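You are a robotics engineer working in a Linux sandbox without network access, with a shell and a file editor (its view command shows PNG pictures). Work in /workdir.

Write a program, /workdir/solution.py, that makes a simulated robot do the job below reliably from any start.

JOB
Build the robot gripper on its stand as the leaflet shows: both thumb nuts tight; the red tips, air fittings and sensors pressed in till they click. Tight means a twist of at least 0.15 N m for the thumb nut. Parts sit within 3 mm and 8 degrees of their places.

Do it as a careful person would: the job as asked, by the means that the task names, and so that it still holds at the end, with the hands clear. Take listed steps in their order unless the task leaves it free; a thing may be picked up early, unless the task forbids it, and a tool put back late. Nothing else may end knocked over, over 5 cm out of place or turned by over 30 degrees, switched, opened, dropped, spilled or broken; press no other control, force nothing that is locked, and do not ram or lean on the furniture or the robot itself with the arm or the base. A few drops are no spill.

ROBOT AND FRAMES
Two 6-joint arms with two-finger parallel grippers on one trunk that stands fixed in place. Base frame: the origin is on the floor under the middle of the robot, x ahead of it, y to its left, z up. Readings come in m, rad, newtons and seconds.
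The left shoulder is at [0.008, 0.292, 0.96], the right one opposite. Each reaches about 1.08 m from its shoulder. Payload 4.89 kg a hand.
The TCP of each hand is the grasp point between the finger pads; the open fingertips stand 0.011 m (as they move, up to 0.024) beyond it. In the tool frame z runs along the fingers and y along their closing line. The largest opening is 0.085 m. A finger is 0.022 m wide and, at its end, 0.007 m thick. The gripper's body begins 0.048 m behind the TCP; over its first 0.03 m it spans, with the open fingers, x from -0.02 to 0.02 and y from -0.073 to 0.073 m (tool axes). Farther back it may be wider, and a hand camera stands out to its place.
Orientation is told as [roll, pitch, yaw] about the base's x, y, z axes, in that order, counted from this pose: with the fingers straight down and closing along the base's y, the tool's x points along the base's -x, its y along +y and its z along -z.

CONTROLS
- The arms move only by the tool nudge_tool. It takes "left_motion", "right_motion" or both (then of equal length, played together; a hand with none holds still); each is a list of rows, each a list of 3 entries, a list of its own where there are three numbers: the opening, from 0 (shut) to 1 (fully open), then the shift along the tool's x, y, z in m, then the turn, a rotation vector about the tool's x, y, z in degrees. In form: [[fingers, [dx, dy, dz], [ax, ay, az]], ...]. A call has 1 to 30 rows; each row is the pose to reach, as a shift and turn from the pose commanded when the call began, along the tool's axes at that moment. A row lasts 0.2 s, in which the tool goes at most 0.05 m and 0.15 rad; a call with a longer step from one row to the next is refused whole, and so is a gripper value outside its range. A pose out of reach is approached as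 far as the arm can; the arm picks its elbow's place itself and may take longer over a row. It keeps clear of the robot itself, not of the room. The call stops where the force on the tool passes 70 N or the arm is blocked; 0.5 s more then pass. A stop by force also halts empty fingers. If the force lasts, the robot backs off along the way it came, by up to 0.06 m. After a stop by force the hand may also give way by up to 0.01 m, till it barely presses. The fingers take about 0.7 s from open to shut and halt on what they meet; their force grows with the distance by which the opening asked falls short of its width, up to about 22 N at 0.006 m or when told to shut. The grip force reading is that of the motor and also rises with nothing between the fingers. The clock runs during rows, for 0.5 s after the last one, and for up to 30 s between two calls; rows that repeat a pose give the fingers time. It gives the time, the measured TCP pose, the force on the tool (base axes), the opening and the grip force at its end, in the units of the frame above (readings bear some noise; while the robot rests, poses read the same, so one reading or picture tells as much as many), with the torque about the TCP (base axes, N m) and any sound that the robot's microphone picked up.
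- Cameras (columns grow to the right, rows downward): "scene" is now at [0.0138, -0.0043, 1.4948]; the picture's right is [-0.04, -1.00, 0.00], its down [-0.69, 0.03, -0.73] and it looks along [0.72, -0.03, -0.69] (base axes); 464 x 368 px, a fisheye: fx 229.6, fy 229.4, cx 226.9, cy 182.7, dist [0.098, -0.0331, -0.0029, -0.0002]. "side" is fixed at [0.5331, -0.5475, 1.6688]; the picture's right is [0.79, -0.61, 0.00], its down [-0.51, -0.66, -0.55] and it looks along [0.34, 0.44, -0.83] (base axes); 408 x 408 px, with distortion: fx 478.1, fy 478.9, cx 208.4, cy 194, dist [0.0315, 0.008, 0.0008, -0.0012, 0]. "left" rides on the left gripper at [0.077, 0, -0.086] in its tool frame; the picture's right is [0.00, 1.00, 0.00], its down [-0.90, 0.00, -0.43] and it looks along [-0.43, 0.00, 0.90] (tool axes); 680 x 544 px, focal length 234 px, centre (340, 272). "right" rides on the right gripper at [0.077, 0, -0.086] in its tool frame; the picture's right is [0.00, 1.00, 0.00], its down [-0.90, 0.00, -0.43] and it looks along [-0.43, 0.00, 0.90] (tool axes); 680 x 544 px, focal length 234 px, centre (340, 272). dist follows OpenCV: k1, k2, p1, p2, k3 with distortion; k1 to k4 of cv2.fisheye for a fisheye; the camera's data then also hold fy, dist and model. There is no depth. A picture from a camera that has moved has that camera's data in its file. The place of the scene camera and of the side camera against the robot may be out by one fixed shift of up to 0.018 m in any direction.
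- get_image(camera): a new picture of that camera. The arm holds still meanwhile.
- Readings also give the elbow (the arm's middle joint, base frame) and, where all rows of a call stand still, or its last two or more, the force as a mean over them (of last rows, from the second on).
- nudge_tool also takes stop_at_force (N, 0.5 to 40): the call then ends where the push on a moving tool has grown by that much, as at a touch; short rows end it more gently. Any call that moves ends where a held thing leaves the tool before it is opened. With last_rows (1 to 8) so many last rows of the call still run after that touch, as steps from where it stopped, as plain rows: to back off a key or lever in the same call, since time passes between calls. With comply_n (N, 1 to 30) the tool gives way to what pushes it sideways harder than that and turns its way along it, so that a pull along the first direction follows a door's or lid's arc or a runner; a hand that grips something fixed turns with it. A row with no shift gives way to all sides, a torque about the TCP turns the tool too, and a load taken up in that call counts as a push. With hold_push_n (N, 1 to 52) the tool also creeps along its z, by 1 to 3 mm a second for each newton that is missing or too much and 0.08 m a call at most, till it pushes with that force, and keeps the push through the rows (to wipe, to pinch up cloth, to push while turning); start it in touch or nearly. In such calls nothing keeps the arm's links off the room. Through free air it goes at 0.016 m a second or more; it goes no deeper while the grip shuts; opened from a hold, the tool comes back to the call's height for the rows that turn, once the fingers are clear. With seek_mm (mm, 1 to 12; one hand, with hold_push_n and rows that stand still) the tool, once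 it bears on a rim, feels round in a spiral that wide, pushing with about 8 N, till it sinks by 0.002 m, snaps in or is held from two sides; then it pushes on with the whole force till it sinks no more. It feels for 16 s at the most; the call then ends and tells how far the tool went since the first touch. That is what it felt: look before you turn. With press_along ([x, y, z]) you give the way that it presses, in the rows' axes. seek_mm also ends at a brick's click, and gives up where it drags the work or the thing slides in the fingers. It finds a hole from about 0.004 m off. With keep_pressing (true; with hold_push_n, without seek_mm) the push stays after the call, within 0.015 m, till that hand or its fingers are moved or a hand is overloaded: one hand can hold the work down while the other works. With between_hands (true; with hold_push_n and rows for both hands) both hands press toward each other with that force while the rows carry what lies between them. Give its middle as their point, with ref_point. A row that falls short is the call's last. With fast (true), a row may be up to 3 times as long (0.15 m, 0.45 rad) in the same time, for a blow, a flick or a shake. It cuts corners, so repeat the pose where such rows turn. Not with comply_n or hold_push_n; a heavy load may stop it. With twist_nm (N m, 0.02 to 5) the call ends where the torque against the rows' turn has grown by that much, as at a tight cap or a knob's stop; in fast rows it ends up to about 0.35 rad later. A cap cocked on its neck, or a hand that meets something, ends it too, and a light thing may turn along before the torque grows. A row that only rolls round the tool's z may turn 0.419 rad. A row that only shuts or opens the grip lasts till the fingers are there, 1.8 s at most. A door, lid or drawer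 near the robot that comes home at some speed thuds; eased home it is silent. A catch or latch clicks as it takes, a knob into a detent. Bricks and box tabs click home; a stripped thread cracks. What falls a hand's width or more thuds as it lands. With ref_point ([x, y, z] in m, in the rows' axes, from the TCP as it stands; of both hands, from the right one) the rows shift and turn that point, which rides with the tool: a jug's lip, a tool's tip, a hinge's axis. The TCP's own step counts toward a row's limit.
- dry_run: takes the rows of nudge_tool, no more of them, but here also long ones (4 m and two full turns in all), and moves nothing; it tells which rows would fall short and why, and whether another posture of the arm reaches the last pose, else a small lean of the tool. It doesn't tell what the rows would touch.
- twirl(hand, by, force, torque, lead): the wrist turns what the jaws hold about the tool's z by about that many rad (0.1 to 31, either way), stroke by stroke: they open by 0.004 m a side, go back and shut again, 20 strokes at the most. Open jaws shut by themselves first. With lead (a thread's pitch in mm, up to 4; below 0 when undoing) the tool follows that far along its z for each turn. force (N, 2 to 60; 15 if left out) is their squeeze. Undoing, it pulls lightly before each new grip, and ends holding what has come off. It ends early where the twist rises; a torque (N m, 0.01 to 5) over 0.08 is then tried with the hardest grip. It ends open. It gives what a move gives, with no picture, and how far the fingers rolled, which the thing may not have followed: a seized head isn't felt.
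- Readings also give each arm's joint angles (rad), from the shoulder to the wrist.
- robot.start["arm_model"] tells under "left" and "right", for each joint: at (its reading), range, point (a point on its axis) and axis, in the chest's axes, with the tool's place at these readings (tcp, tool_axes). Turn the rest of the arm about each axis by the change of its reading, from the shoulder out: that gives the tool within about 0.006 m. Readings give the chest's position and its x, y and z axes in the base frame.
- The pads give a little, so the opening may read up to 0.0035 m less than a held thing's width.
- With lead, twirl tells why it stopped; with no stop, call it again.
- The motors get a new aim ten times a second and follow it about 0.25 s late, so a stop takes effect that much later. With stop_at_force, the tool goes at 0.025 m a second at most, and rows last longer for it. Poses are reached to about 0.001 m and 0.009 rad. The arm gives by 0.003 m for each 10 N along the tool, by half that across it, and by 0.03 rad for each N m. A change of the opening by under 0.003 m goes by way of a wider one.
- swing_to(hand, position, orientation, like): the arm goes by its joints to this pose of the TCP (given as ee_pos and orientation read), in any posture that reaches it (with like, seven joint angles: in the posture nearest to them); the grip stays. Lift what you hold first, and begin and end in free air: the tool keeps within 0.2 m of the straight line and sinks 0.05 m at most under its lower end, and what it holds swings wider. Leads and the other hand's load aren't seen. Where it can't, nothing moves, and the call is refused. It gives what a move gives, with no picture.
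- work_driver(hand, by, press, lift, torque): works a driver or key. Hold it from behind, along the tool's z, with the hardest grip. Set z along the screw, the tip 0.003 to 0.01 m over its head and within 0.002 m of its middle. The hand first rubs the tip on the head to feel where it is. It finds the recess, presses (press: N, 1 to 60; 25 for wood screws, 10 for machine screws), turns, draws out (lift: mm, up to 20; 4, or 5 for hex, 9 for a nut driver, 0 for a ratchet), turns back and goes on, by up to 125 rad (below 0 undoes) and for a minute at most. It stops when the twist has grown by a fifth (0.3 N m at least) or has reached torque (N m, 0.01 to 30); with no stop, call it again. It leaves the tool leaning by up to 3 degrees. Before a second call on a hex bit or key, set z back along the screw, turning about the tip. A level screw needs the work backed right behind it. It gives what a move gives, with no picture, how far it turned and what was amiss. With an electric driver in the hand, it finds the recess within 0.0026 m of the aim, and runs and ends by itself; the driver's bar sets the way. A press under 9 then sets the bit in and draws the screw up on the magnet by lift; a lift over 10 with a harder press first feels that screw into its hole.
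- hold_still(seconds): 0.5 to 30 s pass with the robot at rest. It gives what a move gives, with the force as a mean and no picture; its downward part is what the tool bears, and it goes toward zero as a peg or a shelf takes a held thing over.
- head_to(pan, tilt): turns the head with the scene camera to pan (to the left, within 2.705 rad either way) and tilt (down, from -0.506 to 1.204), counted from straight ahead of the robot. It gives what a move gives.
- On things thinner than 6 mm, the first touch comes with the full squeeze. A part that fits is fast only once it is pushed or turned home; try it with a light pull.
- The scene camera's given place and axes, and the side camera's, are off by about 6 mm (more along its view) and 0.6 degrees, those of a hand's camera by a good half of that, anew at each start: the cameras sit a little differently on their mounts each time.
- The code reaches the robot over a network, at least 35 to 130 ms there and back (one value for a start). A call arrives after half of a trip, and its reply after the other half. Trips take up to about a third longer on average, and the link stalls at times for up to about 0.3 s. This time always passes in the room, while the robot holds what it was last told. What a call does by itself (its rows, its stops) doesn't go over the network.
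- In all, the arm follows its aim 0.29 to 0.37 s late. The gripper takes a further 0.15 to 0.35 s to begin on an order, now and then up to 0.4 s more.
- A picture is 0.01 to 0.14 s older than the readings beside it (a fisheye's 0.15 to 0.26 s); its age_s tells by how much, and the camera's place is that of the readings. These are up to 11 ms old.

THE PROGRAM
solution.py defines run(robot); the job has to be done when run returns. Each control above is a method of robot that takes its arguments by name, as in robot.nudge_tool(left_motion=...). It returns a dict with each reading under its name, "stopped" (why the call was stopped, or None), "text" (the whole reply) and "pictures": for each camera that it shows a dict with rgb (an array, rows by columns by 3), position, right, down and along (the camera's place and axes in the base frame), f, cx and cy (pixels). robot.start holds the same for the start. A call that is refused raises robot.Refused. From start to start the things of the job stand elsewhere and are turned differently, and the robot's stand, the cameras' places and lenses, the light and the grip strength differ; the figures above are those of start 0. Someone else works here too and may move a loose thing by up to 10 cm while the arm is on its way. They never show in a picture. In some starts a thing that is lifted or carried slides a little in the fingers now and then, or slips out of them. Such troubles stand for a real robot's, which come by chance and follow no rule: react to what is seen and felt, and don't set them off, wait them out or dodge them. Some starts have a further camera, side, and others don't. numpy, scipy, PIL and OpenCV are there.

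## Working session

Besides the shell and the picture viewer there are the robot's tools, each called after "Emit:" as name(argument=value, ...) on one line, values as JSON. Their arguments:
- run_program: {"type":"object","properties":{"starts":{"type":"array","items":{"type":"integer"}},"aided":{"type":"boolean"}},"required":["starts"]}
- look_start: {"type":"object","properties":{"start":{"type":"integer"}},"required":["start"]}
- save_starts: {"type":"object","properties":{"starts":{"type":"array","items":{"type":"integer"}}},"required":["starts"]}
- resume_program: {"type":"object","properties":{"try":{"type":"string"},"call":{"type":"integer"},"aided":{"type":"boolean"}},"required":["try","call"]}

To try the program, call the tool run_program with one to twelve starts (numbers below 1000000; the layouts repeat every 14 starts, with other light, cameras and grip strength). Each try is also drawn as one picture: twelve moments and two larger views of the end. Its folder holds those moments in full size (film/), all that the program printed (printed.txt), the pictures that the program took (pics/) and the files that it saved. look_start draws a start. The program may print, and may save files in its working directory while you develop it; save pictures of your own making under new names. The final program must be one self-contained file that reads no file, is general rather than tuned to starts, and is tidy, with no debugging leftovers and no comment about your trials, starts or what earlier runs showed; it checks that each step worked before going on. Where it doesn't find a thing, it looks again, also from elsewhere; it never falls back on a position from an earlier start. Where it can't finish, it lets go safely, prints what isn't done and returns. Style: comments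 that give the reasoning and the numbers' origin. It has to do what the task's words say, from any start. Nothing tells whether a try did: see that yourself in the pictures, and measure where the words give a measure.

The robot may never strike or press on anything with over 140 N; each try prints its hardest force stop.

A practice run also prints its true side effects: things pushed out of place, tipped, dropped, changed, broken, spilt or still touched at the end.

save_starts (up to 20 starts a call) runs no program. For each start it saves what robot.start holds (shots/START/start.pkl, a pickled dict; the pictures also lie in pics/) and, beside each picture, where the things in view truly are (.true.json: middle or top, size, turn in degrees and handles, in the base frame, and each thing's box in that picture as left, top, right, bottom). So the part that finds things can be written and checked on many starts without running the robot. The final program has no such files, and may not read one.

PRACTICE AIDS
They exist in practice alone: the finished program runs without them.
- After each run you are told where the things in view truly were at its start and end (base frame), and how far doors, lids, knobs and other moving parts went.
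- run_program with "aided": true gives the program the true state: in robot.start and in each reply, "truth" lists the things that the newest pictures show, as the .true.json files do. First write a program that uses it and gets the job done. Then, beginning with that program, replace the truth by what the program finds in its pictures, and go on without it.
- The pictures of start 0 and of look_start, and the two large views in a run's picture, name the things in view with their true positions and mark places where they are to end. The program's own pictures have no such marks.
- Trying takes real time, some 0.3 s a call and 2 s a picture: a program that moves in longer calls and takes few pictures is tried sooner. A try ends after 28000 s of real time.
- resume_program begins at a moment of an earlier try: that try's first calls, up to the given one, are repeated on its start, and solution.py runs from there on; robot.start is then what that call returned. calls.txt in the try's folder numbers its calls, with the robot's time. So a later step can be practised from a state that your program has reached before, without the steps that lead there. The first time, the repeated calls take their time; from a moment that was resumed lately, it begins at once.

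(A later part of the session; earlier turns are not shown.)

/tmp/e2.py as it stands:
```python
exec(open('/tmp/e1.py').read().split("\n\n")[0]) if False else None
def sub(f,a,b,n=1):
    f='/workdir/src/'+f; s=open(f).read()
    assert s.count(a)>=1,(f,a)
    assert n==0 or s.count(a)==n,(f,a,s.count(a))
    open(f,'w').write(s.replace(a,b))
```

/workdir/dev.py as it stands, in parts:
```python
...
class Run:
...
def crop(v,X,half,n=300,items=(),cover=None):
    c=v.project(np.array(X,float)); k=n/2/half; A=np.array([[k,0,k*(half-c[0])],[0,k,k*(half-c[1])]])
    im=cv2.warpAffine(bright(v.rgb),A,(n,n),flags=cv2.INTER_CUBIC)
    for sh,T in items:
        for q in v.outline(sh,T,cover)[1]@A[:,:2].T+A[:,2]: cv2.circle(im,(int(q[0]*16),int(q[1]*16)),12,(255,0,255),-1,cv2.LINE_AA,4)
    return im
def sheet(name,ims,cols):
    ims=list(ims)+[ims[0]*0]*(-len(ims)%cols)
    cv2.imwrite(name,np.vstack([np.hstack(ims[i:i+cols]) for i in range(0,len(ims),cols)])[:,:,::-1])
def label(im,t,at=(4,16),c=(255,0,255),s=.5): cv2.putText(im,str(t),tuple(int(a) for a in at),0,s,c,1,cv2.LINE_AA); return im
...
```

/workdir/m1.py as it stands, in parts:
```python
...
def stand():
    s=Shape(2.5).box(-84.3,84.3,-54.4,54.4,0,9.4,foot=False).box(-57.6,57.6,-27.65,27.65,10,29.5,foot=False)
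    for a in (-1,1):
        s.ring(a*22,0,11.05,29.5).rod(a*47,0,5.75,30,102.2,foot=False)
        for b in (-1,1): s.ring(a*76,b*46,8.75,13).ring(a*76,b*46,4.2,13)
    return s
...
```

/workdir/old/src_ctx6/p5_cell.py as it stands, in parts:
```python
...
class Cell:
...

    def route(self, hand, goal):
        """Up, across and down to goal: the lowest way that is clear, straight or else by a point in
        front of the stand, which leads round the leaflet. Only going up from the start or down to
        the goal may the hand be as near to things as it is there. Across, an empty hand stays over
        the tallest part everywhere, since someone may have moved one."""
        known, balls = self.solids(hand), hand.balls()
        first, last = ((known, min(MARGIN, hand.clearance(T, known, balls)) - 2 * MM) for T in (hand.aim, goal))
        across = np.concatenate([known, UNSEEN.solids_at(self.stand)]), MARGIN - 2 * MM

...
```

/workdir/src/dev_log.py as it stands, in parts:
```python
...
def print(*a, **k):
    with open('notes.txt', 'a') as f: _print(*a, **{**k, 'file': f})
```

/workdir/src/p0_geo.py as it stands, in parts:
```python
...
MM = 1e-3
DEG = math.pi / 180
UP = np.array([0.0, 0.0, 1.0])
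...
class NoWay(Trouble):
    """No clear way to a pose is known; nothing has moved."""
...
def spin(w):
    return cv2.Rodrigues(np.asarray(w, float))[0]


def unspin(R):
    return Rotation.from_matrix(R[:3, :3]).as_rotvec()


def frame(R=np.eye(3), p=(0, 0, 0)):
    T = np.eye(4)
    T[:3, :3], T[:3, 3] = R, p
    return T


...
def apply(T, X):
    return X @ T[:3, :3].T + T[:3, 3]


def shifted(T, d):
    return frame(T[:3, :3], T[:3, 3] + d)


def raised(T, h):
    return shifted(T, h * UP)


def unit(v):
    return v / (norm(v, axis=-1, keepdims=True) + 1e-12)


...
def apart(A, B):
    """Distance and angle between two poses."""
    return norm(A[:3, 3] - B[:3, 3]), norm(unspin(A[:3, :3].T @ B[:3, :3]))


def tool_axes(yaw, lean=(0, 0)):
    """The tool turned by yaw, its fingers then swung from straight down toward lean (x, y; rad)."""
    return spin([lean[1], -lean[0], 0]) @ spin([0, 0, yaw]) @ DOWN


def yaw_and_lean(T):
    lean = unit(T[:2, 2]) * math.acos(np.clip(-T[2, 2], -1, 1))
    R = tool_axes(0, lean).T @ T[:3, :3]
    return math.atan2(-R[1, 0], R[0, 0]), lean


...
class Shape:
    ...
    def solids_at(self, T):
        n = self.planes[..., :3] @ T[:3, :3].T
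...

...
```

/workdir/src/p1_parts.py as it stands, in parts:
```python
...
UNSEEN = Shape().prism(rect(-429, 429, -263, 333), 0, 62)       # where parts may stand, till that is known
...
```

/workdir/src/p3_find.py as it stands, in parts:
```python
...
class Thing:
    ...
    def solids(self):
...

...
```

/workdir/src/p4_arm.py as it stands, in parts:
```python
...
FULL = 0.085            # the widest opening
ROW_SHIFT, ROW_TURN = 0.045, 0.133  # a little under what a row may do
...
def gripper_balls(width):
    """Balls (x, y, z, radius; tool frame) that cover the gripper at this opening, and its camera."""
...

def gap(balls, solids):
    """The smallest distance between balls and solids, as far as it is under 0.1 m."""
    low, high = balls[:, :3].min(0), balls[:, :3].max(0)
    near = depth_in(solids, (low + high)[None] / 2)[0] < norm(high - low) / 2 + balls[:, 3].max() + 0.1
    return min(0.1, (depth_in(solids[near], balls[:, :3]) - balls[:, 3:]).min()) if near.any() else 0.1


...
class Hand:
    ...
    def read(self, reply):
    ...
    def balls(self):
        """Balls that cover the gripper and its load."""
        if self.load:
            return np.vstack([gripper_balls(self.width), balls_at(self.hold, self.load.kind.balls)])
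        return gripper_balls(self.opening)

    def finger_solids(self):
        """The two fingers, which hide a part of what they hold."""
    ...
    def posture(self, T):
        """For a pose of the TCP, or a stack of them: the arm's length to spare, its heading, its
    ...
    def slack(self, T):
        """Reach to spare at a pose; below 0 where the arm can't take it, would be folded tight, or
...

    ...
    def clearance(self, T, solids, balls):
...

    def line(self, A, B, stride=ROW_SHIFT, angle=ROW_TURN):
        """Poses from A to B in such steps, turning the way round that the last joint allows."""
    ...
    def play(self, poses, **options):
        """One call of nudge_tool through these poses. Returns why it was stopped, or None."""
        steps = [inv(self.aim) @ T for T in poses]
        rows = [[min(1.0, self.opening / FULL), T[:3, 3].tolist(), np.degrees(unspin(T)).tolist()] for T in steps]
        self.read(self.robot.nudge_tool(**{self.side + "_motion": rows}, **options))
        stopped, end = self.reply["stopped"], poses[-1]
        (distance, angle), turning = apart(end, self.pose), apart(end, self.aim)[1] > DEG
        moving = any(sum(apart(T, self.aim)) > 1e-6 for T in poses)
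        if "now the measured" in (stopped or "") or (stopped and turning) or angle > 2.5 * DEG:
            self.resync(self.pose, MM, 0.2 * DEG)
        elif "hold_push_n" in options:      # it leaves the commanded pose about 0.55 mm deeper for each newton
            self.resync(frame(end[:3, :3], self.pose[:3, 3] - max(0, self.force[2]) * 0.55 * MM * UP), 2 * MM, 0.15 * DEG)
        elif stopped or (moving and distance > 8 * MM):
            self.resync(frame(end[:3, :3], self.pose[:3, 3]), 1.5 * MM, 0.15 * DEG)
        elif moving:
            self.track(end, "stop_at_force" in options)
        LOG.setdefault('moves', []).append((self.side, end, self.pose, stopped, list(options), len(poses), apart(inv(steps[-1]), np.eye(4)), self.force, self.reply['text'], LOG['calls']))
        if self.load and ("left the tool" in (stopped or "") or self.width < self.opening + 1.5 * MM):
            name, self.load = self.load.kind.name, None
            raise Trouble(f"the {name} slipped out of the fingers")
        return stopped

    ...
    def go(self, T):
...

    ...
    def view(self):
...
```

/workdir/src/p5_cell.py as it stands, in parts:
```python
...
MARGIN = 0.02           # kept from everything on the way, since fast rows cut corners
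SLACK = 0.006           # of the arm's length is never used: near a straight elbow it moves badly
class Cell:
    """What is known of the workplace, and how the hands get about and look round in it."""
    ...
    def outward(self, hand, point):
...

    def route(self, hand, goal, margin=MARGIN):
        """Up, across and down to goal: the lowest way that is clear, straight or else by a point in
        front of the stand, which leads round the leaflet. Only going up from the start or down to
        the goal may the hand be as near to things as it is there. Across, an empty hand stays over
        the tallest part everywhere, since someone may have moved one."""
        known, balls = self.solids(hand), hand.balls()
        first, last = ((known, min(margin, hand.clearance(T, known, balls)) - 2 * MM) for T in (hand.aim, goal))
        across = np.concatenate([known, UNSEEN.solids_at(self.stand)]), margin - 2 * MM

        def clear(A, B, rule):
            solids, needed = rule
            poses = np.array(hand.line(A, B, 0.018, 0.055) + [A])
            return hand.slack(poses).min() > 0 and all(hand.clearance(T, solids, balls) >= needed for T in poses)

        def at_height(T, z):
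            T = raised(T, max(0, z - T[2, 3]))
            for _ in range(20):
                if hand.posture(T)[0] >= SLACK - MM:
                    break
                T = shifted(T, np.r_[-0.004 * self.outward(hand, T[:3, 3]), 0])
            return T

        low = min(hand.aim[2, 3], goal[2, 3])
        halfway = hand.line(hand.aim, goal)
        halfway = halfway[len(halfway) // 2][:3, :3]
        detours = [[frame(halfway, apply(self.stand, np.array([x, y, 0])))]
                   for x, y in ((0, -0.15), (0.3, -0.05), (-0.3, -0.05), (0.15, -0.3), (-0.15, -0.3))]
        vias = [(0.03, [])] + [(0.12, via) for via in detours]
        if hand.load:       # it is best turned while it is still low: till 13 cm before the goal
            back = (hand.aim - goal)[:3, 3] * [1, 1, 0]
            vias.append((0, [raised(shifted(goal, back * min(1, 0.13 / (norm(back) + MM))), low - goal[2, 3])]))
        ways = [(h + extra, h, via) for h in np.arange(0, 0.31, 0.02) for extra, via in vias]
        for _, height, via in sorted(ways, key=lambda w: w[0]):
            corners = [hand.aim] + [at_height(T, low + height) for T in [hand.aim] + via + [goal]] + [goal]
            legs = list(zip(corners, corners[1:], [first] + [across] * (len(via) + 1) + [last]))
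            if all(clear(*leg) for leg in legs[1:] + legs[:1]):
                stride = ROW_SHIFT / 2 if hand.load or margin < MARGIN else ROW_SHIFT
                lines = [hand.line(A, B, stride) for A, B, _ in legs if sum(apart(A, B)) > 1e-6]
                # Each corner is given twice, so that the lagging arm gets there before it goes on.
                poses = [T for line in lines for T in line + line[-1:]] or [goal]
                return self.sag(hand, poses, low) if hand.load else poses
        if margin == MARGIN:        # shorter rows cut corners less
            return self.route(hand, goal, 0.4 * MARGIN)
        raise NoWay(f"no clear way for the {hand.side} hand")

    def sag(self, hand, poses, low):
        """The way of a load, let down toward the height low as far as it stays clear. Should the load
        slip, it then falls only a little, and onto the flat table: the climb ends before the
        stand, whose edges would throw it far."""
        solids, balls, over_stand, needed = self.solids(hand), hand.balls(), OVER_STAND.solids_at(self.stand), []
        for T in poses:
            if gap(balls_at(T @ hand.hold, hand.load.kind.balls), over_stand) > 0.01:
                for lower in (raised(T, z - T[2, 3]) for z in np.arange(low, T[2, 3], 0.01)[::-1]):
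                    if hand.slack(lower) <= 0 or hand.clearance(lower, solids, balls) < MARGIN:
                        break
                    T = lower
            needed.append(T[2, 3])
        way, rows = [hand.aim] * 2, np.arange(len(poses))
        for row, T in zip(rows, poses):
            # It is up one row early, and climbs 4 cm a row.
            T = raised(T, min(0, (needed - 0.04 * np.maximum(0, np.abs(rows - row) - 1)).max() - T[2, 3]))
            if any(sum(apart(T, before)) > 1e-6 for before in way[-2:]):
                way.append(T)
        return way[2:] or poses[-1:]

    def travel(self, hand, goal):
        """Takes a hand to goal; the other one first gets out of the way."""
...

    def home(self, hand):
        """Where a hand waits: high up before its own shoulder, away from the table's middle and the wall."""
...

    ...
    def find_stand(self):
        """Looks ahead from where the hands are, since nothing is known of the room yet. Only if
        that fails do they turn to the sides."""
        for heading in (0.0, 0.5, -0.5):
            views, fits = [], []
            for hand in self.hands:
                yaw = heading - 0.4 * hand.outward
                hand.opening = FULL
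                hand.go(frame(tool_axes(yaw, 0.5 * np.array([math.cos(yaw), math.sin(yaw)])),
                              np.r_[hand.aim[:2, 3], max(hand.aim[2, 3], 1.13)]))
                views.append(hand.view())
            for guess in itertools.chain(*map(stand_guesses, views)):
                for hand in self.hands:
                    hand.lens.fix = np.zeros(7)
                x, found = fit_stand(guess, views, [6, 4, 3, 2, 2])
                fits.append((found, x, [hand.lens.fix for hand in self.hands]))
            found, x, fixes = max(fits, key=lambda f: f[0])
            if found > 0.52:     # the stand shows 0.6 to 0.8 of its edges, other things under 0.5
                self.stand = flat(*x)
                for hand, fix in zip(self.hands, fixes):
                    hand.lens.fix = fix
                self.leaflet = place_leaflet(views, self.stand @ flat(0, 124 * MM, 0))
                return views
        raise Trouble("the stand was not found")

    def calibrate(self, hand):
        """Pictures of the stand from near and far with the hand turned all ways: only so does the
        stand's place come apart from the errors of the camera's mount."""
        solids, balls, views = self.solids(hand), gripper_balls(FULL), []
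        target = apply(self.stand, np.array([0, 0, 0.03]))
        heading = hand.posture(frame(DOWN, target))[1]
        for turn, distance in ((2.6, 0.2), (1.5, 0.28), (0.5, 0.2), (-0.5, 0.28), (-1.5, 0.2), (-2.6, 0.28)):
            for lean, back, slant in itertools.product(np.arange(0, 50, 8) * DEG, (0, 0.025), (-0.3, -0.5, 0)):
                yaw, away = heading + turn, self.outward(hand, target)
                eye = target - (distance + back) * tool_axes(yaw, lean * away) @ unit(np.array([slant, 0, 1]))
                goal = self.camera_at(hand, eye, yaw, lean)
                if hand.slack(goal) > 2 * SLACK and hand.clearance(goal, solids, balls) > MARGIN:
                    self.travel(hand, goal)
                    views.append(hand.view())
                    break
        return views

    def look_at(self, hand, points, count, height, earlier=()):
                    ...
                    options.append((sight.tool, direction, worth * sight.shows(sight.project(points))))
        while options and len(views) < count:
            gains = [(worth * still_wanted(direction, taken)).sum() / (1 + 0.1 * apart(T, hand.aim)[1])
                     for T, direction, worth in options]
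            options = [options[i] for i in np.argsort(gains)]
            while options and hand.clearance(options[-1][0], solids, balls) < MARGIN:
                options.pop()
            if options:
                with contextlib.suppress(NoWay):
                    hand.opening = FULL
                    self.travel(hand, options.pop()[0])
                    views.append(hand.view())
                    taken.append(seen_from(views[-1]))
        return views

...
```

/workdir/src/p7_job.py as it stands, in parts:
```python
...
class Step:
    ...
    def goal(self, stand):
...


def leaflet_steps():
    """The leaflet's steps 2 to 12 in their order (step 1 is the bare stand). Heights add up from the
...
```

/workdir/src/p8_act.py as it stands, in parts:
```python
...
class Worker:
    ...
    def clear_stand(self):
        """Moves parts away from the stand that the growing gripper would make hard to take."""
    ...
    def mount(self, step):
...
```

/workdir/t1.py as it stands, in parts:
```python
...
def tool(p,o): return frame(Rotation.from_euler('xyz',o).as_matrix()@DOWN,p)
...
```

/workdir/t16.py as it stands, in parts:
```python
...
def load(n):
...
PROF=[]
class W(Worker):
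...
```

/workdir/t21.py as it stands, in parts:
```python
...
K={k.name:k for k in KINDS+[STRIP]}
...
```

View /workdir/runs/021_start38/film/11_24s.png

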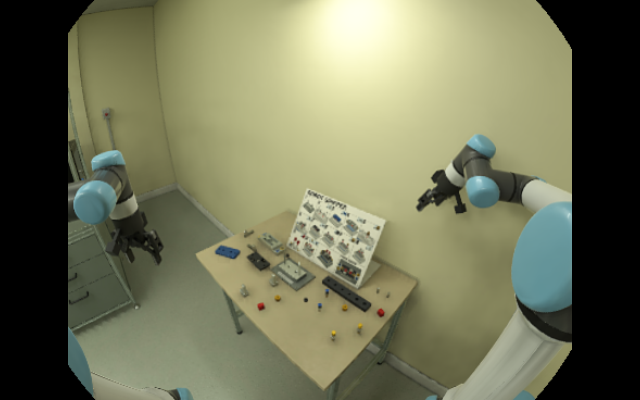

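```bash
cd /workdir && for d in runs/01[4-9]_* runs/020_*; do n=$(grep -c "slipped" $d/notes.txt 2>/dev/null); s=$(grep -c "#### step" $d/notes.txt 2>/dev/null); echo "$d slips=$n steps=$s $(grep -h slipped $d/notes.txt 2>/dev/null| sed -e 's/.*TROUBLE the //; s/slipped out of the fingers//' | tr -s ' ' | tr '\n' ';' | cut -c1-150)"; done 2>/dev/null | grep -v "slips= "; cat t16.py
```

```text
runs/014_start1 slips=0 steps=8 
runs/014_start10 slips=0 steps=1 
runs/014_start3 slips=0 steps=15 
runs/014_start7 slips=0 steps=20 
runs/015_start0 slips=0 steps=0 
runs/016_start1 slips=0 steps=11 
runs/016_start10 slips=0 steps=2 
runs/016_start5 slips=0 steps=20 
runs/016_start7 slips=2 steps=20 rack [793. 230.4 916.2];sensor [529. 177.5 857.9];
runs/017_start0 slips=0 steps=0 
runs/017_start1 slips=0 steps=11 
runs/017_start6 slips=0 steps=4 
runs/017_start7 slips=0 steps=11 
runs/019_start1 slips=1 steps=0 pinion [733.9 312.1 814.5];
runs/019_start12 slips=1 steps=0 dowel [ 829.9 -260.7 774.4];
runs/019_start3 slips=0 steps=0 
runs/019_start4 slips=2 steps=0  raise Trouble(f"the {name} ");<run_path>.Trouble: the thumb nut ;
runs/020_start15 slips=0 steps=20 
runs/020_start18 slips=0 steps=20 
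runs/020_start19 slips=1 steps=15 red tip [729.5 2. 820.5];
runs/020_start21 slips=3 steps=20 thumb nut [684.1 113.1 896.6];thumb nut [561.1 -13.3 816.3];thumb nut [534.6 83.1 794.7];
runs/020_start22 slips=1 steps=20 collar [766.4 28.2 851.1];
runs/020_start23 slips=3 steps=4 housing [904.3 112.2 885.3]; raise Trouble(f"the {name} ");<run_path>.Trouble: the housing ;
runs/020_start24 slips=0 steps=5 
runs/020_start26 slips=2 steps=20 dowel [857.7 -39.2 814.6];cover plate [842.4 63.1 903.1];
runs/020_start27 slips=1 steps=20 cover plate [838.6 26.4 882.5];
from dev import *
from fake import Fake
K={k.name:k for k in KINDS+[STRIP]}
def load(n):
    L=pickle.load(open(f'old/lay{n}.pkl','rb')); c=Cell(Fake(n)); c.stand,c.leaflet,c.surveyed=L['stand'],L['leaf'],True
    c.things=[Thing(K[k],p) for k,p in L['things']]; return c
PROF=[]
class W(Worker):
    def attempt(s,k,step=None):
        th=k.thing; c=s.cell; h=k.hand; t=time.time()
        s.out+=f'{th.kind.name[:4]}:{k.hand.side[0]}{k.cost:.1f}/{k.grip.family[0]},{k.grip.family[1]/DEG:.0f},{k.grip.family[2]:.0f},z{k.grip.corners[:,2].min()*1e3:.0f}'+(' ' if k.final else '> ')
        try:
            th.pose=k.start; above,h.opening=s.hover(h,k.pick); c.travel(h,above); h.opening=k.grip.width; h.go(k.pick.tool); h.load,h.hold=th,inv(k.grip.pose); h.opening-=.01; h.robot.pad=.01
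            h.go(raised(h.aim,LIFT)); goal=raised(k.place.tool,step.rise+APPROACH if k.final else LIFT); way=c.route(h,goal); PROF.append((th.kind.name,[round((apply(T@h.hold,th.kind.shape.corners)[:,2].min()-.74)*1e3) for T in way])); h.follow(way); h.go(k.place.tool); h.load=None; h.robot.pad=0; h.opening=k.place.opening; h.go(raised(h.pose,.04))
        except Trouble as e: s.out+=f'[{e}] '; h.load=None; h.robot.pad=0
        th.pose=k.end
        if k.final: th.pose=step.goal(c.stand); th.mounted=True; step.thing=th
if __name__=='__main__':
  for n in map(int,sys.argv[1:]):
    c=load(n); t0=time.time(); w=W(c,leaflet_steps()); w.out=''
    for h in c.hands: h.opening=FULL; h.go(c.home(h))
    w.clear_stand(); w.out+=f'({time.time()-t0:.0f}s) '
    for st in w.steps:
        try: w.mount(st)
        except Trouble as e: w.out+='FAIL '+str(e)+' '
    print(n,round(time.time()-t0),w.out,flush=True)
    if len(sys.argv)==2:
        for p in PROF: print(*p)
```

```bash
cd /workdir && cat > t48.py <<'E'
from t16 import *
import t16
for n in map(int,sys.argv[1:]):
    c=load(n); t0=time.time(); w=W(c,leaflet_steps()); w.out=''; PROF.clear()
    for h in c.hands: h.opening=FULL; h.go(c.home(h))
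    w.clear_stand()
    for st in w.steps:
        try: w.mount(st)
        except Trouble as e: w.out+='FAIL '+str(e)+' '
    print(n,round(time.time()-t0),'s',' '.join(f'{k[:3]}{max(p)}/{sum(z>70 for z in p)}/{len(p)}' for k,p in PROF), 'FAIL' in w.out, '[' in w.out,flush=True)
E
(timeout 500 python3 t48.py 0 1 2 3 5 &  timeout 500 python3 t48.py 7 8 9 10 11; wait)
```

```text
7 76 s dow128/9/18 dow128/16/28 ada128/34/38 hou128/15/16 pin108/8/16 rac128/16/35 rac48/0/20 rac128/16/29 cov140/12/13 col128/30/33 col128/14/18 thu128/26/28 thu128/14/15 fin128/10/31 fin168/16/26 red168/12/24 red168/12/27 air128/9/10 air168/18/23 sen128/12/16 sen168/20/28 False False
0 95 s dow128/9/27 dow128/11/25 ada128/14/18 hou128/16/17 pin108/8/13 rac28/0/14 rac128/14/28 rac128/11/21 cov140/15/16 col128/9/13 col128/9/16 thu128/9/12 thu128/13/20 fin38/0/12 fin128/10/22 fin38/0/15 fin168/16/36 red168/11/32 red168/12/28 air128/10/19 air88/3/17 air168/20/25 sen128/9/20 sen168/20/29 False False
8 88 s dow128/10/22 dow68/0/22 dow128/11/25 ada128/15/25 hou128/18/19 pin128/12/27 rac128/13/31 rac128/13/28 cov140/21/31 col128/9/16 col128/15/21 thu128/22/24 thu128/14/20 fin128/10/23 fin68/0/18 fin168/16/24 red168/11/29 red168/12/21 air128/9/23 air38/0/14 air168/22/28 sen168/58/60 sen168/20/25 False False
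1 78 s dow128/24/29 dow128/13/22 ada128/10/15 hou128/20/34 pin148/11/23 pin128/11/18 rac128/14/23 rac128/14/26 cov140/21/33 col128/9/18 col128/14/22 thu128/14/16 thu128/14/20 fin128/10/27 fin168/16/25 red168/16/18 red168/12/14 air128/9/30 air28/0/3 air168/22/35 sen128/9/15 sen168/20/32 False False
9 96 s dow128/10/20 dow128/9/23 ada128/21/36 hou128/16/20 pin108/13/15 rac128/13/21 rac128/11/19 cov140/16/17 col128/14/16 col128/9/16 thu128/9/13 thu128/11/17 fin128/10/27 fin28/0/12 fin168/16/32 red168/11/15 red48/0/16 red168/13/19 air128/9/19 air168/17/28 sen128/11/31 sen168/20/35 False False
2 135 s sen108/13/18 dow128/13/19 dow108/9/24 ada128/14/16 hou128/16/17 pin128/12/23 rac128/12/21 rac28/0/15 rac128/13/23 cov140/14/15 col128/9/18 col128/9/16 thu128/10/14 thu128/9/17 fin128/17/19 fin168/14/22 red168/13/22 red58/0/17 red168/14/30 air128/9/26 air168/21/32 sen148/13/25 sen38/0/13 sen168/20/31 False False
10 95 s dow128/13/24 dow128/13/27 ada128/14/20 hou128/15/16 pin128/6/23 pin128/12/17 rac128/13/20 rac28/0/14 rac128/11/29 cov140/18/19 col128/9/11 col128/16/18 thu128/9/11 thu128/14/19 fin128/10/20 fin128/9/23 red168/10/14 red308/35/45 air128/9/14 air168/20/22 sen128/9/20 sen168/20/30 False False
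3 74 s dow128/22/30 dow128/10/21 ada78/3/33 ada128/15/26 hou128/18/32 pin128/11/22 rac128/15/36 rac128/13/22 cov140/16/17 col48/0/26 col128/9/16 col128/14/22 thu128/10/11 thu128/10/17 fin128/10/15 fin168/12/28 red168/10/23 red168/14/29 air128/9/18 air168/22/28 sen128/9/21 sen168/18/23 False False
11 117 s dow128/21/26 dow128/13/23 ada128/15/24 hou128/15/16 pin108/9/12 rac128/14/21 rac128/14/31 cov140/12/15 col128/14/16 col128/9/18 thu128/22/24 thu128/9/11 fin128/22/24 fin38/0/14 fin168/14/22 red168/11/32 red168/14/24 air128/9/22 air168/20/39 sen128/10/22 sen168/20/30 False False
5 116 s red128/28/36 dow128/9/24 dow128/11/30 ada128/20/37 hou128/16/17 pin108/6/19 pin128/11/16 rac128/13/21 rac128/14/22 cov140/21/32 col128/9/16 col108/7/29 col128/21/23 thu128/10/14 thu28/0/6 thu128/19/29 fin128/10/13 fin168/17/38 red168/10/18 red168/14/22 air128/9/22 air28/0/7 air168/20/36 sen128/11/21 sen168/16/23 False False
```

```bash
cd /workdir && cat > /tmp/p.py <<'E'
exec(open('/tmp/e2.py').read())
sub('p4_arm.py','''def gap(balls, solids):''','''def swept_balls(a, b):
    """The same for fingers that go from the opening a to b."""
    return np.vstack([gripper_balls(w) for w in np.linspace(a, b, 1 + round(abs(b - a) / 0.025 + 0.4))])


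def gap(balls, solids):''')
sub('p4_arm.py','''        return gripper_balls(self.opening)

''','''        return swept_balls(self.opening, self.width)

''')
sub('p5_cell.py','''        low = min(hand.aim[2, 3], goal[2, 3])
''','''        low, start = min(hand.aim[2, 3], goal[2, 3]), hand.aim
        if not hand.load and first[1] < 0:      # it seems to touch something: it backs toward its shoulder
            start = shifted(start, np.r_[-0.06 * self.outward(hand, start[:3, 3]), 0])
''')
sub('p5_cell.py','''        if hand.load:       # it is best turned while it is still low: till 13 cm before the goal
            back = (hand.aim - goal)[:3, 3] * [1, 1, 0]
            vias.append((0, [raised(shifted(goal, back * min(1, 0.13 / (norm(back) + MM))), low - goal[2, 3])]))
        ways = [(h + extra, h, via) for h in np.arange(0, 0.31, 0.02) for extra, via in vias]
''','''        if hand.load:       # it is turned while still low, till 13 cm before the goal; from some side it comes in lowest
            back = (hand.aim - goal)[:3, 3] * [1, 1, 0]
            for turn in (0, 0.7, -0.7, 1.4, -1.4, 2.1, -2.1):
                aside = spin(turn * UP) @ unit(back) * (0.13 if turn else min(0.13, norm(back)))
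                vias.append((0.02 * abs(turn), [raised(shifted(goal, aside), low - goal[2, 3])]))
        ways = [(h + extra, h, via) for h in np.arange(0, 0.31, 0.01 if hand.load else 0.02) for extra, via in vias]
''')
sub('p5_cell.py','''for T in [hand.aim] + via + [goal]] + [goal]''','''for T in [start] + via + [goal]] + [goal]''')
sub('p5_cell.py','''            if all(clear(*leg) for leg in legs[1:] + legs[:1]):''','''            if all(clear(*leg) for leg in legs[-2::-1] + legs[-1:]):''')
sub('p5_cell.py','''            poses = np.array(hand.line(A, B, 0.018, 0.055) + [A])''','''            poses = np.array(hand.line(A, B, 0.018, 0.055)[::-1] + [A])''')
E
python3 /tmp/p.py; (timeout 550 python3 t48.py 0 1 2 3 5 &  timeout 550 python3 t48.py 7 8 9 10 11; wait)
```

```text
7 122 s dow128/9/18 dow128/16/28 ada128/33/38 hou128/15/16 pin98/8/16 rac128/16/35 rac48/0/20 rac128/16/29 cov130/11/12 col128/30/33 col128/14/18 thu128/26/28 thu128/14/15 fin128/10/31 fin128/24/28 red168/12/24 red168/12/27 air128/9/10 air128/12/23 sen128/12/16 sen138/12/26 False False
0 159 s dow128/9/27 dow128/11/25 ada128/14/18 hou128/16/17 pin98/8/13 rac28/0/14 rac128/14/28 rac128/11/21 cov130/14/15 col128/9/13 col128/9/16 thu128/9/12 thu128/13/20 fin38/0/12 fin128/10/22 fin38/0/15 fin128/9/34 red168/11/32 red168/12/28 air128/10/19 air88/3/17 air128/11/28 sen128/9/20 sen128/12/29 False False
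8 138 s dow128/10/22 dow68/0/22 dow128/11/25 ada128/14/25 hou128/18/19 pin98/12/24 rac128/13/31 rac128/13/28 cov130/20/30 col128/9/16 col128/15/21 thu128/22/24 thu128/14/20 fin128/10/23 fin68/0/18 fin128/9/27 red168/11/29 red168/12/21 air128/9/23 air38/0/14 air128/11/27 sen168/58/60 sen128/11/25 False False
1 118 s dow128/24/29 dow128/13/22 ada128/10/15 hou128/20/34 pin148/11/23 pin98/8/23 rac128/14/23 rac128/14/26 cov130/20/32 col128/9/18 col128/14/22 thu128/14/16 thu128/14/20 fin128/10/27 fin168/16/25 red168/16/18 red168/12/14 air128/9/30 air28/0/3 air128/23/29 sen128/9/15 sen128/11/30 False False
9 119 s dow128/10/20 dow128/9/23 ada128/21/36 hou128/16/20 pin108/13/15 rac128/13/21 rac128/11/19 cov130/15/16 col128/14/16 col128/9/16 thu128/9/13 thu128/11/17 fin128/10/27 fin28/0/12 fin128/9/23 red168/11/15 red48/0/16 red168/13/19 air128/9/19 air128/11/26 sen128/11/31 sen128/11/33 False False
2 155 s sen98/13/18 dow128/13/19 dow108/9/24 ada128/14/16 hou128/16/17 pin108/9/23 rac128/12/21 rac28/0/15 rac128/13/23 cov130/13/14 col128/9/18 col128/9/16 thu128/10/14 thu128/9/17 fin128/17/19 fin138/16/21 red168/13/22 red58/0/17 red168/14/30 air128/9/26 air128/15/28 sen138/12/24 sen38/0/13 sen128/11/23 False False
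10 93 s dow128/13/24 dow128/13/27 ada128/14/20 hou128/15/16 pin128/6/23 pin98/12/18 rac128/13/20 rac28/0/14 rac128/11/29 cov130/16/17 col128/9/11 col128/16/18 thu128/9/11 thu128/14/19 fin128/10/20 fin128/9/23 red168/10/14 red298/39/45 air128/9/14 air128/11/26 sen128/9/20 sen138/12/29 False False
3 77 s dow128/22/30 dow128/10/21 ada78/3/33 ada128/15/26 hou128/18/32 pin108/9/23 rac128/15/36 rac128/13/22 cov130/15/16 col48/0/26 col128/9/16 col128/14/22 thu128/10/11 thu128/10/17 fin128/10/15 fin128/9/26 red168/10/23 red168/14/29 air128/9/18 air128/21/29 sen128/9/21 sen128/10/23 False False
```

```bash
cd /workdir && cat > t49.py <<'E'
from t16 import *
_r=Cell.route
def route(s,h,goal,margin=MARGIN):
    w=_r(s,h,goal,margin)
    if h.load and margin==MARGIN:
        z=[(apply(T@h.hold,h.load.kind.shape.corners)[:,2].min()-.74)*1e3 for T in w]
        if max(z)>175 or sum(a>70 for a in z)>30:
            print(h.side,h.load.kind.name, 'stand',s.stand[:3,3].round(2),(unspin(s.stand)[2]/DEG).round())
            for T,a in list(zip(w,z))[::3]+[(goal,0)]: y,l=yaw_and_lean(T); print('  ',(apply(inv(s.stand),T[:3,3])*1e3).round(),round(y/DEG),(l/DEG).round(),round(a),round(h.clearance(T,s.solids(h),h.balls())*1e3),round(float(h.posture(T)[2]),1))
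    return w
Cell.route=route
for n in map(int,sys.argv[1:]):
    c=load(n); w=W(c,leaflet_steps()); w.out=''
    for h in c.hands: h.opening=FULL; h.go(c.home(h))
    w.clear_stand()
    for st in w.steps: w.mount(st)
E
(timeout 550 python3 t49.py 10 > /tmp/a.txt &  timeout 550 python3 t49.py 8 > /tmp/b.txt; wait); cat /tmp/a.txt /tmp/b.txt
```

```text
left red tip stand [0.79 0.07 0.74] -135.0
   [393.  80.  76.] -62 [0. 0.] 49 16 0.3
   [393.  78. 138.] -62 [0. 0.] 111 17 0.3
   [393.  76. 200.] -62 [0. 0.] 173 19 0.3
   [393.  74. 263.] -62 [0. 0.] 236 17 0.3
   [392.  72. 325.] -62 [0. 0.] 298 19 0.3
   [355.  66. 285.] -48 [0. 0.] 258 40 0.1
   [298.  57. 165.] -26 [0. 0.] 138 97 -0.2
   [241.  47.  85.] -5 [0. 0.] 58 30 -0.5
   [184.  38. 125.] 16 [0. 0.] 98 61 -0.8
   [127.  28. 245.] 38 [0. 0.] 218 86 -1.1
   [ 87.  21. 325.] 45 [0. 0.] 298 100 -1.2
   [ 23.   8. 325.] 45 [0. 0.] 298 100 -1.1
   [-19.   0. 325.] 45 [0. 0.] 298 100 -1.0
   [-19.   0. 264.] 45 [0. 0.] 236 90 -1.0
   [-19.   0. 202.] 45 [0. 0.] 175 28 -1.0
   [-19.   0. 182.] 45 [0. 0.] 0 13 -1.0
left sensor stand [0.85 0.16 0.74] -90.0
   [-27.  69.  99.] -165 [-0. -0.] 48 21 2.8
   [-29.  64. 159.] -165 [-0. -0.] 108 27 2.8
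   [-30.  59. 219.] -165 [-0. -0.] 168 35 2.8
   [-30.  59. 219.] -150 [-0. -0.] 168 35 2.5
   [-30.  59. 219.] -128 [-0. -0.] 168 37 2.1
   [-30.  59. 219.] -105 [-0. -0.] 168 39 1.7
   [-30.  59. 219.] -83 [-0. -0.] 168 41 1.3
   [-30.  59. 219.] -60 [-0. -0.] 168 43 0.9
   [-30.  59. 219.] -38 [-0. -0.] 168 46 0.5
   [-30.  59. 219.] -15 [-0. -0.] 168 47 0.2
   [-30.  59. 219.] 7 [-0. -0.] 168 47 -0.2
   [-30.  59. 219.] 30 [-0. -0.] 168 46 -0.6
   [-30.  59. 219.] 52 [-0. -0.] 168 44 -1.0
   [-30.  59. 219.] 75 [-0. -0.] 168 42 -1.4
   [-30.  59. 219.] 97 [-0. -0.] 168 39 -1.8
   [-30.  59. 219.] 120 [-0.  0.] 168 38 -2.2
   [  7.  45. 219.] 120 [-0.  0.] 168 25 -2.2
   [ 63.  25. 219.] 120 [-0.  0.] 168 23 -2.3
   [ 81.  18. 201.] 120 [-0.  0.] 149 35 -2.3
   [ 81.  18. 144.] 120 [-0.  0.] 93 12 -2.3
   [ 81.  18. 125.] 120 [-0.  0.] 0 11 -2.3
```

```bash
cd /workdir && for d in runs/020_* runs/021_*; do echo "$d: $(grep -h '\] base' $d/notes.txt | sed -e 's/.*\] \[//; s/\]//' | awk '{printf "(%s,%s) ", $1,$2}')"; done; grep -n -A22 "#### step 12" runs/021_start40/notes.txt | cut -c1-170;  grep -n -A32 "#### step 13" runs/021_start40/notes.txt | cut -c1-170
```

```text
runs/020_start15: (-0.5,-0.4) (0.1,0.2) (0.9,0.) (-0.,-0.1) 
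runs/020_start18: (0.3,-0.8) (0.3,-0.6) (0.2,0.5) (-0.9,-0.3) 
runs/020_start19: (0.3,-0.6) (0.7,2.6) (0.5,-0.7) (0.5,-0.6) (0.5,0.1) (0.4,0.1) (0.4,0.5) (0.5,1.) (0.5,0.8) (0.5,0.8) (0.5,0.8) 
runs/020_start21: (0.8,0.3) (-0.1,-0.) (-3.,-2.9) (-1.6,-1.6) (0.6,0.3) (0.5,1.6) 
runs/020_start22: (0.6,-0.3) (0.8,-1.6) (0.6,-0.8) (-0.6,-0.9) 
runs/020_start23: 
runs/020_start24: 
runs/020_start26: (0.3,0.5) (0.2,-0.1) (0.7,0.2) (-0.8,0.5) 
runs/020_start27: (0.2,0.4) (0.1,0.9) (0.3,-0.) (-1.,0.3) 
runs/021_start28: 
runs/021_start30: (-0.2,0.2) (-0.3,-2.6) 
runs/021_start31: (0.2,-0.2) 
runs/021_start32: (-0.2,1.) (0.1,-0.2) (0.4,0.7) (-0.3,0.3) 
runs/021_start34: 
runs/021_start35: (0.3,0.2) (0.2,-0.1) (1.1,0.5) (-0.8,-0.3) 
runs/021_start37: (0.1,-0.2) (0.2,1.9) (0.2,0.4) (-0.3,2.6) 
runs/021_start38: 
runs/021_start39: (0.1,0.4) 
runs/021_start40: (0.2,1.2) (-0.2,3.9) (-0.,-3.4) (-0.1,-0.3) 
175:[560] #### step 12 t 1506.8 cpu 496.34
176-[560] == finger left True 0.96 (0.0, 0.13, 0.0) 24.67
177-[563] hover 139 0.59 [-0.    0.49  0.  ] 0.98
178-[569] shut 16.0 [ 0.5 -1.4  0.8] [ 0.2 -0.4  0.1  0.  -0.   0.2] [ 0.7 -0.3 -0.4] 20.6
179-[573] hold 140 0.66 [-0.25 -0.24 -0.86] 0.0 16.0
180-[573] base 0.53 [-0.77  0.26  0.05] [-0.1  -0.    0.07] [ 0.2  1.2  0.2  0.1 -0.1 -0.3]
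181-[574] near [-0.2  0.1 17.   0.  -0.1  0. ]
182-[575] enter True [ 0.8 -0.1 12.8  0.  -0.1  0. ] [ 0.   0.3 -0.4]
183-[576] push 8 True  [-0.1  2.5 -1.  -0.4 -0.8  0.6] [ 0.5 -3.7  8.6] the left tool went since the first touch: [-0.0016, 0.0028, -0.001]
184-[580] after 141 0.76 [-1.95 -0.66  0.44] [ 1.33 -0.18  0.57]
185-[580] #### step 13 t 1561.9 cpu 501.15
186-[580] == finger right True 1.03 (1.0, -0.26, 0.0) 29.65
187-[583] hover 142 0.66 [ 0.02 -0.15  0.  ] 0.05
188-[590] shut 10.1 [1.8 1.2 1.3] [ 0.2  0.4  1.4  0.2 -0.2 -0.1] [ 0.1 -0.1 -0.6] 26.1
189-[592] TROUBLE the finger slipped out of the fingers [ 830.6 -123.8  825.1]
190-[592] recover state 1592 view 143
191-[606] found [('finger', array([ 826., -156.,  760.]), array([0., 0., 1.]), np.float64(0.61))]
192-[606] recovered state 1606 view 149 cpu 516.97
193-[606] == finger right True 1.02 (1.0, -0.26, 0.0) 29.65
194-[608] hover 149 0.66 [ 0.12 -0.42  0.  ] 0.09
195-[612] shut 10.1 [-0.5  0.5 -0. ] [-0.5  0.5  0.1  0.1  0.1  0.1] [0.4 0.  1.4] 26.1
196-[616] hold 150 0.44 [-0.04  0.29 -0.09] 0.0 10.1
197-[616] base 0.53 [ 4.23  0.1  -0.04] [-0.06  0.06  0.03] [-0.2  3.9  0.1 -0.1 -0.  -0.1]
185:[580] #### step 13 t 1561.9 cpu 501.15
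186-[580] == finger right True 1.03 (1.0, -0.26, 0.0) 29.65
187-[583] hover 142 0.66 [ 0.02 -0.15  0.  ] 0.05
188-[590] shut 10.1 [1.8 1.2 1.3] [ 0.2  0.4  1.4  0.2 -0.2 -0.1] [ 0.1 -0.1 -0.6] 26.1
189-[592] TROUBLE the finger slipped out of the fingers [ 830.6 -123.8  825.1]
190-[592] recover state 1592 view 143
191-[606] found [('finger', array([ 826., -156.,  760.]), array([0., 0., 1.]), np.float64(0.61))]
192-[606] recovered state 1606 view 149 cpu 516.97
193-[606] == finger right True 1.02 (1.0, -0.26, 0.0) 29.65
194-[608] hover 149 0.66 [ 0.12 -0.42  0.  ] 0.09
195-[612] shut 10.1 [-0.5  0.5 -0. ] [-0.5  0.5  0.1  0.1  0.1  0.1] [0.4 0.  1.4] 26.1
196-[616] hold 150 0.44 [-0.04  0.29 -0.09] 0.0 10.1
197-[616] base 0.53 [ 4.23  0.1  -0.04] [-0.06  0.06  0.03] [-0.2  3.9  0.1 -0.1 -0.  -0.1]
198-[617] enter True [ 0.9 -3.  25.8  0.3 -0.1  0.1] [-0.6  0.5  0.2]
199-[618] push 8 True  [ 1.8 -3.3 25.5 -0.2 -0.1  0.5] [-3.9 -2.9  8.8] the right tool went since the first touch: [0.0007, 0.0013, -0.0001]
200-[619] push 10 True  [ 0.2 -3.7 25.3 -0.  -0.   2.8] [-1.3 -0.5  8.3] the right tool went since the first touch: [-0.0015, -0.0009, -0.0004]
201-[621] hold 151 0.4 [-0.05  0.18 -0.67] 0.0 10.1
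202-[621] base 0.61 [-3.08 -0.06  0.04] [ 0.05 -0.02  0.02] [-0.  -3.4  0.2  0.   0.1 -0.1]
203-[622] enter True [-0.   5.7 25.5 -0.2 -0.5 -0.9] [-0.3 -1.3  1.2]
204-[623] push 8 True  [ 1.6  4.5 25.4  0.1 -0.7 -1.1] [-2.1 -0.8  5.8] the right tool went since the first touch: [0.001, -0.0016, 0.0]
205-[624] push 10 True  [ 0.3  3.4 25.1  0.1 -0.6  0.8] [-2.   0.2  6.2] the right tool went since the first touch: [-0.0013, -0.0011, -0.0004]
206-[626] hold 152 0.48 [-0.14  0.25 -1.02] 0.0 10.1
207-[626] base 0.12 [ 0.35  0.2  -0.11] [-0.12  0.04  0.06] [-0.1 -0.3  0.2 -0.   0.  -0.1]
208-[627] enter True [ 0.4 -1.9 25.7  0.3 -0.5 -0.1] [-0.2  1.1  0.6]
209-[628] push 8 True  [ 0.8 -5.3 26.   0.2 -0.7  1. ] [-0.1  2.3  8.2] the right tool went since the first touch: [-0.0001, -0.0026, 0.0003]
210-[629] TROUBLE the finger slipped out of the fingers [848.9  70.2 907.6]
211-[629] recover state 1629 view 153
212-[645] in place? 0.32 [0. 0. 0. 0. 0. 0.]
213-[705] found [('collar', array([855.,  13., 826.]), array([-0.,  0.,  1.]), np.float64(0.68))]
214-[705] recovered state 1705 view 187 cpu 749.44
215-Stopped: a finger was not found
216-Not mounted: finger, red tip, red tip, air fitting, air fitting, sensor, sensor
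```

```bash
cd /workdir && cat > /tmp/p.py <<'E'
exec(open('/tmp/e2.py').read())
sub('p5_cell.py','''    def route(self, hand, goal, margin=MARGIN):''','''    def route(self, hand, goal):''')
s=open('/workdir/src/p5_cell.py').read()
a=s.index("        known, balls = self.solids(hand), hand.balls()\n        first, last"); b=s.index("    def sag(")
s=s[:a]+'''        known, balls = self.solids(hand), hand.balls()
        with_unseen = np.concatenate([known, UNSEEN.solids_at(self.stand)])
        at_start, at_goal = (hand.clearance(T, known, balls) for T in (hand.aim, goal))

        def clear(A, B, solids, needed):
            poses = np.array(hand.line(A, B, 0.018, 0.055)[::-1] + [A])
            return hand.slack(poses).min() > 0 and all(hand.clearance(T, solids, balls) > needed - 2 * MM for T in poses)

        def at_height(T, z):
            T = raised(T, max(0, z - T[2, 3]))
            for _ in range(20):
                if hand.posture(T)[0] >= SLACK - MM:
                    break
                T = shifted(T, np.r_[-0.004 * self.outward(hand, T[:3, 3]), 0])
            return T

        low, halfway = min(hand.aim[2, 3], goal[2, 3]), hand.line(hand.aim, goal)
        halfway = halfway[len(halfway) // 2][:3, :3]
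        # Each choice has its price, in metres of height.
        vias = [(0.03, [])] + [(0.12, [frame(halfway, apply(self.stand, np.array([x, y, 0])))])
                               for x, y in ((0, -0.15), (0.3, -0.05), (-0.3, -0.05), (0.15, -0.3), (-0.15, -0.3))]
        if hand.load:       # it is turned while still low, till 13 cm before the goal; from some side it comes in lowest
            back = (hand.aim - goal)[:3, 3] * [1, 1, 0]
            for turn in (0, 0.7, -0.7, 1.4, -1.4, 2.1, -2.1):
                aside = spin(turn * UP) @ unit(back) * (0.13 if turn else min(0.13, norm(back)))
                vias.append((0.02 * abs(turn), [raised(shifted(goal, aside), low - goal[2, 3])]))
        margins = [(0, MARGIN), (0.08 if hand.load else 0.3, 0.4 * MARGIN)]
        starts = [(0, hand.aim)]
        if not hand.load and at_start < MARGIN:     # beside the wall, going up gains no room
            starts.append((0.3, shifted(hand.aim, np.r_[-0.07 * self.outward(hand, hand.aim[:3, 3]), 0])))
        heights = [(h, low + h) for h in np.arange(0, 0.31, 0.01 if hand.load else 0.02)]
        for way in sorted(itertools.product(heights, starts, vias, margins), key=lambda w: sum(price for price, _ in w)):
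            z, start, via, margin = (choice for _, choice in way)
            corners = [hand.aim] + [at_height(T, z) for T in [start] + via + [goal]] + [goal]
            rules = [(known, min(margin, at_start))] + [(with_unseen, margin)] * (len(via) + 1) + [(known, min(margin, at_goal))]
            legs = list(zip(corners, corners[1:], rules))
            if all(clear(A, B, *rule) for A, B, rule in legs[-2::-1] + legs[-1:]):
                stride = ROW_SHIFT / 2 if hand.load or margin < MARGIN else ROW_SHIFT      # short rows cut corners less
                lines = [hand.line(A, B, stride) for A, B, _ in legs if sum(apart(A, B)) > 1e-6]
                # Each corner is given twice, so that the lagging arm gets there before it goes on.
                poses = [T for line in lines for T in line + line[-1:]] or [goal]
                return self.sag(hand, poses, low) if hand.load else poses
        raise NoWay(f"no clear way for the {hand.side} hand")

'''+s[b:]
open('/workdir/src/p5_cell.py','w').write(s)
sub('p5_cell.py','''        """Looks ahead from where the hands are, since nothing is known of the room yet. Only if
        that fails do they turn to the sides."""''','''        """Looks ahead with both hands. Nothing is known of the room yet, so they only go up, back
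        and inward from where they are; and only if that fails do they turn to the sides."""''')
sub('p5_cell.py','''                hand.go(frame(tool_axes(yaw, 0.5 * np.array([math.cos(yaw), math.sin(yaw)])),
                              np.r_[hand.aim[:2, 3], max(hand.aim[2, 3], 1.13)]))
''','''                hand.go(frame(tool_axes(yaw, 0.5 * np.array([math.cos(yaw), math.sin(yaw)])),
                              np.clip(hand.aim[:3, 3], [0, -0.3, 1.13], [0.56, 0.3, 2])))
''')
sub('p5_cell.py','''                    self.travel(hand, goal)
                    views.append(hand.view())
                    break
''','''                    with contextlib.suppress(NoWay):
                        self.travel(hand, goal)
                        views.append(hand.view())
                        break
''')
E
python3 /tmp/p.py; cat > t50.py <<'E'
from t21 import *
r=Run('021_start40'); ims=[]
H={n:(k,h) for n,k,h in r.log['held']}
for n in (140,150,151,152):
    v=r[n]; k,h=H[n]; T=v.tool@h; ims.append(label(crop(v,apply(T,K[k].middle),110,440,[(K[k].shape,T)]),n))
for n in (141,149): 
    v=r[n]; ims.append(label(crop(v,v.tool[:3,3]-[0,0,.06],110,440),n))
sheet('/tmp/a.png',ims,3)
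for n in (149,150,151,152,153,155):
    for t in r.log['truth'].get(n,[]):
        if 'finger' in t['name'] and 'tip' not in t['name'] or 'rack' in t['name']: print(n,t['name'],(apply(inv(r.stand),np.array(t['centre']))*1e3).round(1),{k:v for k,v in t.items() if k not in ('name','centre','box')})
E
python3 t50.py | cut -c1-220
```

```text
149 toothed rack [  0.  -14.8  79. ] {'size': [0.064, 0.013, 0.034], 'yaw': 90.0, 'tilt': 0, 'foot_top_z': [0.802, 0.836]}
149 gripper finger [213.  -27.7  30. ] {'size': [0.024, 0.034, 0.06], 'yaw': -9.0, 'tilt': 0, 'foot_top_z': [0.74, 0.8]}
149 toothed rack [-3.  15.2 79. ] {'size': [0.064, 0.013, 0.034], 'yaw': -90.0, 'tilt': 0, 'foot_top_z': [0.802, 0.836]}
149 gripper finger [ 15.    8.2 113. ] {'size': [0.024, 0.034, 0.06], 'yaw': -90.0, 'tilt': 2, 'foot_top_z': [0.822, 0.884]}
150 toothed rack [  0.  -14.8  79. ] {'size': [0.064, 0.013, 0.034], 'yaw': 90.0, 'tilt': 1, 'foot_top_z': [0.802, 0.836]}
150 gripper finger [-19.   -6.8 113. ] {'size': [0.024, 0.034, 0.06], 'yaw': 90.0, 'tilt': 5, 'foot_top_z': [0.822, 0.885]}
150 toothed rack [-3.  15.2 79. ] {'size': [0.064, 0.013, 0.034], 'yaw': -90.0, 'tilt': 0, 'foot_top_z': [0.802, 0.836]}
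150 gripper finger [ 15.    8.2 113. ] {'size': [0.024, 0.034, 0.06], 'yaw': -90.0, 'tilt': 2, 'foot_top_z': [0.822, 0.884]}
151 toothed rack [ -1.  -14.8  79. ] {'size': [0.064, 0.013, 0.034], 'yaw': 90.0, 'tilt': 3, 'foot_top_z': [0.802, 0.837]}
151 gripper finger [-21.   -5.8 113. ] {'size': [0.024, 0.034, 0.06], 'yaw': 89.0, 'tilt': 5, 'foot_top_z': [0.822, 0.885]}
151 toothed rack [-3.  15.2 79. ] {'size': [0.064, 0.013, 0.034], 'yaw': -90.0, 'tilt': 0, 'foot_top_z': [0.802, 0.836]}
151 gripper finger [ 16.    7.2 113. ] {'size': [0.024, 0.034, 0.06], 'yaw': -90.0, 'tilt': 3, 'foot_top_z': [0.822, 0.884]}
152 toothed rack [  0.  -13.8  79. ] {'size': [0.064, 0.013, 0.034], 'yaw': 90.0, 'tilt': 3, 'foot_top_z': [0.802, 0.837]}
152 gripper finger [-18.   -5.8 113. ] {'size': [0.024, 0.034, 0.06], 'yaw': 90.0, 'tilt': 4, 'foot_top_z': [0.822, 0.884]}
152 toothed rack [-3.  15.2 79. ] {'size': [0.064, 0.013, 0.034], 'yaw': -90.0, 'tilt': 0, 'foot_top_z': [0.802, 0.836]}
152 gripper finger [ 16.    7.2 113. ] {'size': [0.024, 0.034, 0.06], 'yaw': -90.0, 'tilt': 3, 'foot_top_z': [0.822, 0.884]}
153 toothed rack [  3.  -14.8  79. ] {'size': [0.064, 0.013, 0.034], 'yaw': 90.0, 'tilt': 0, 'foot_top_z': [0.802, 0.836]}
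153 gripper finger [-16.   -7.8 113. ] {'size': [0.024, 0.034, 0.06], 'yaw': 91.0, 'tilt': 2, 'foot_top_z': [0.822, 0.884]}
153 toothed rack [-3.  15.2 79. ] {'size': [0.064, 0.013, 0.034], 'yaw': -90.0, 'tilt': 0, 'foot_top_z': [0.802, 0.836]}
153 gripper finger [ 16.    7.2 113. ] {'size': [0.024, 0.034, 0.06], 'yaw': -90.0, 'tilt': 3, 'foot_top_z': [0.822, 0.884]}
155 toothed rack [  3.  -14.8  79. ] {'size': [0.064, 0.013, 0.034], 'yaw': 90.0, 'tilt': 0, 'foot_top_z': [0.802, 0.836]}
155 gripper finger [-16.   -7.8 113. ] {'size': [0.024, 0.034, 0.06], 'yaw': 91.0, 'tilt': 2, 'foot_top_z': [0.822, 0.884]}
155 toothed rack [-3.  15.2 79. ] {'size': [0.064, 0.013, 0.034], 'yaw': -90.0, 'tilt': 0, 'foot_top_z': [0.802, 0.836]}
155 gripper finger [ 16.    7.2 113. ] {'size': [0.024, 0.034, 0.06], 'yaw': -90.0, 'tilt': 3, 'foot_top_z': [0.822, 0.884]}
```

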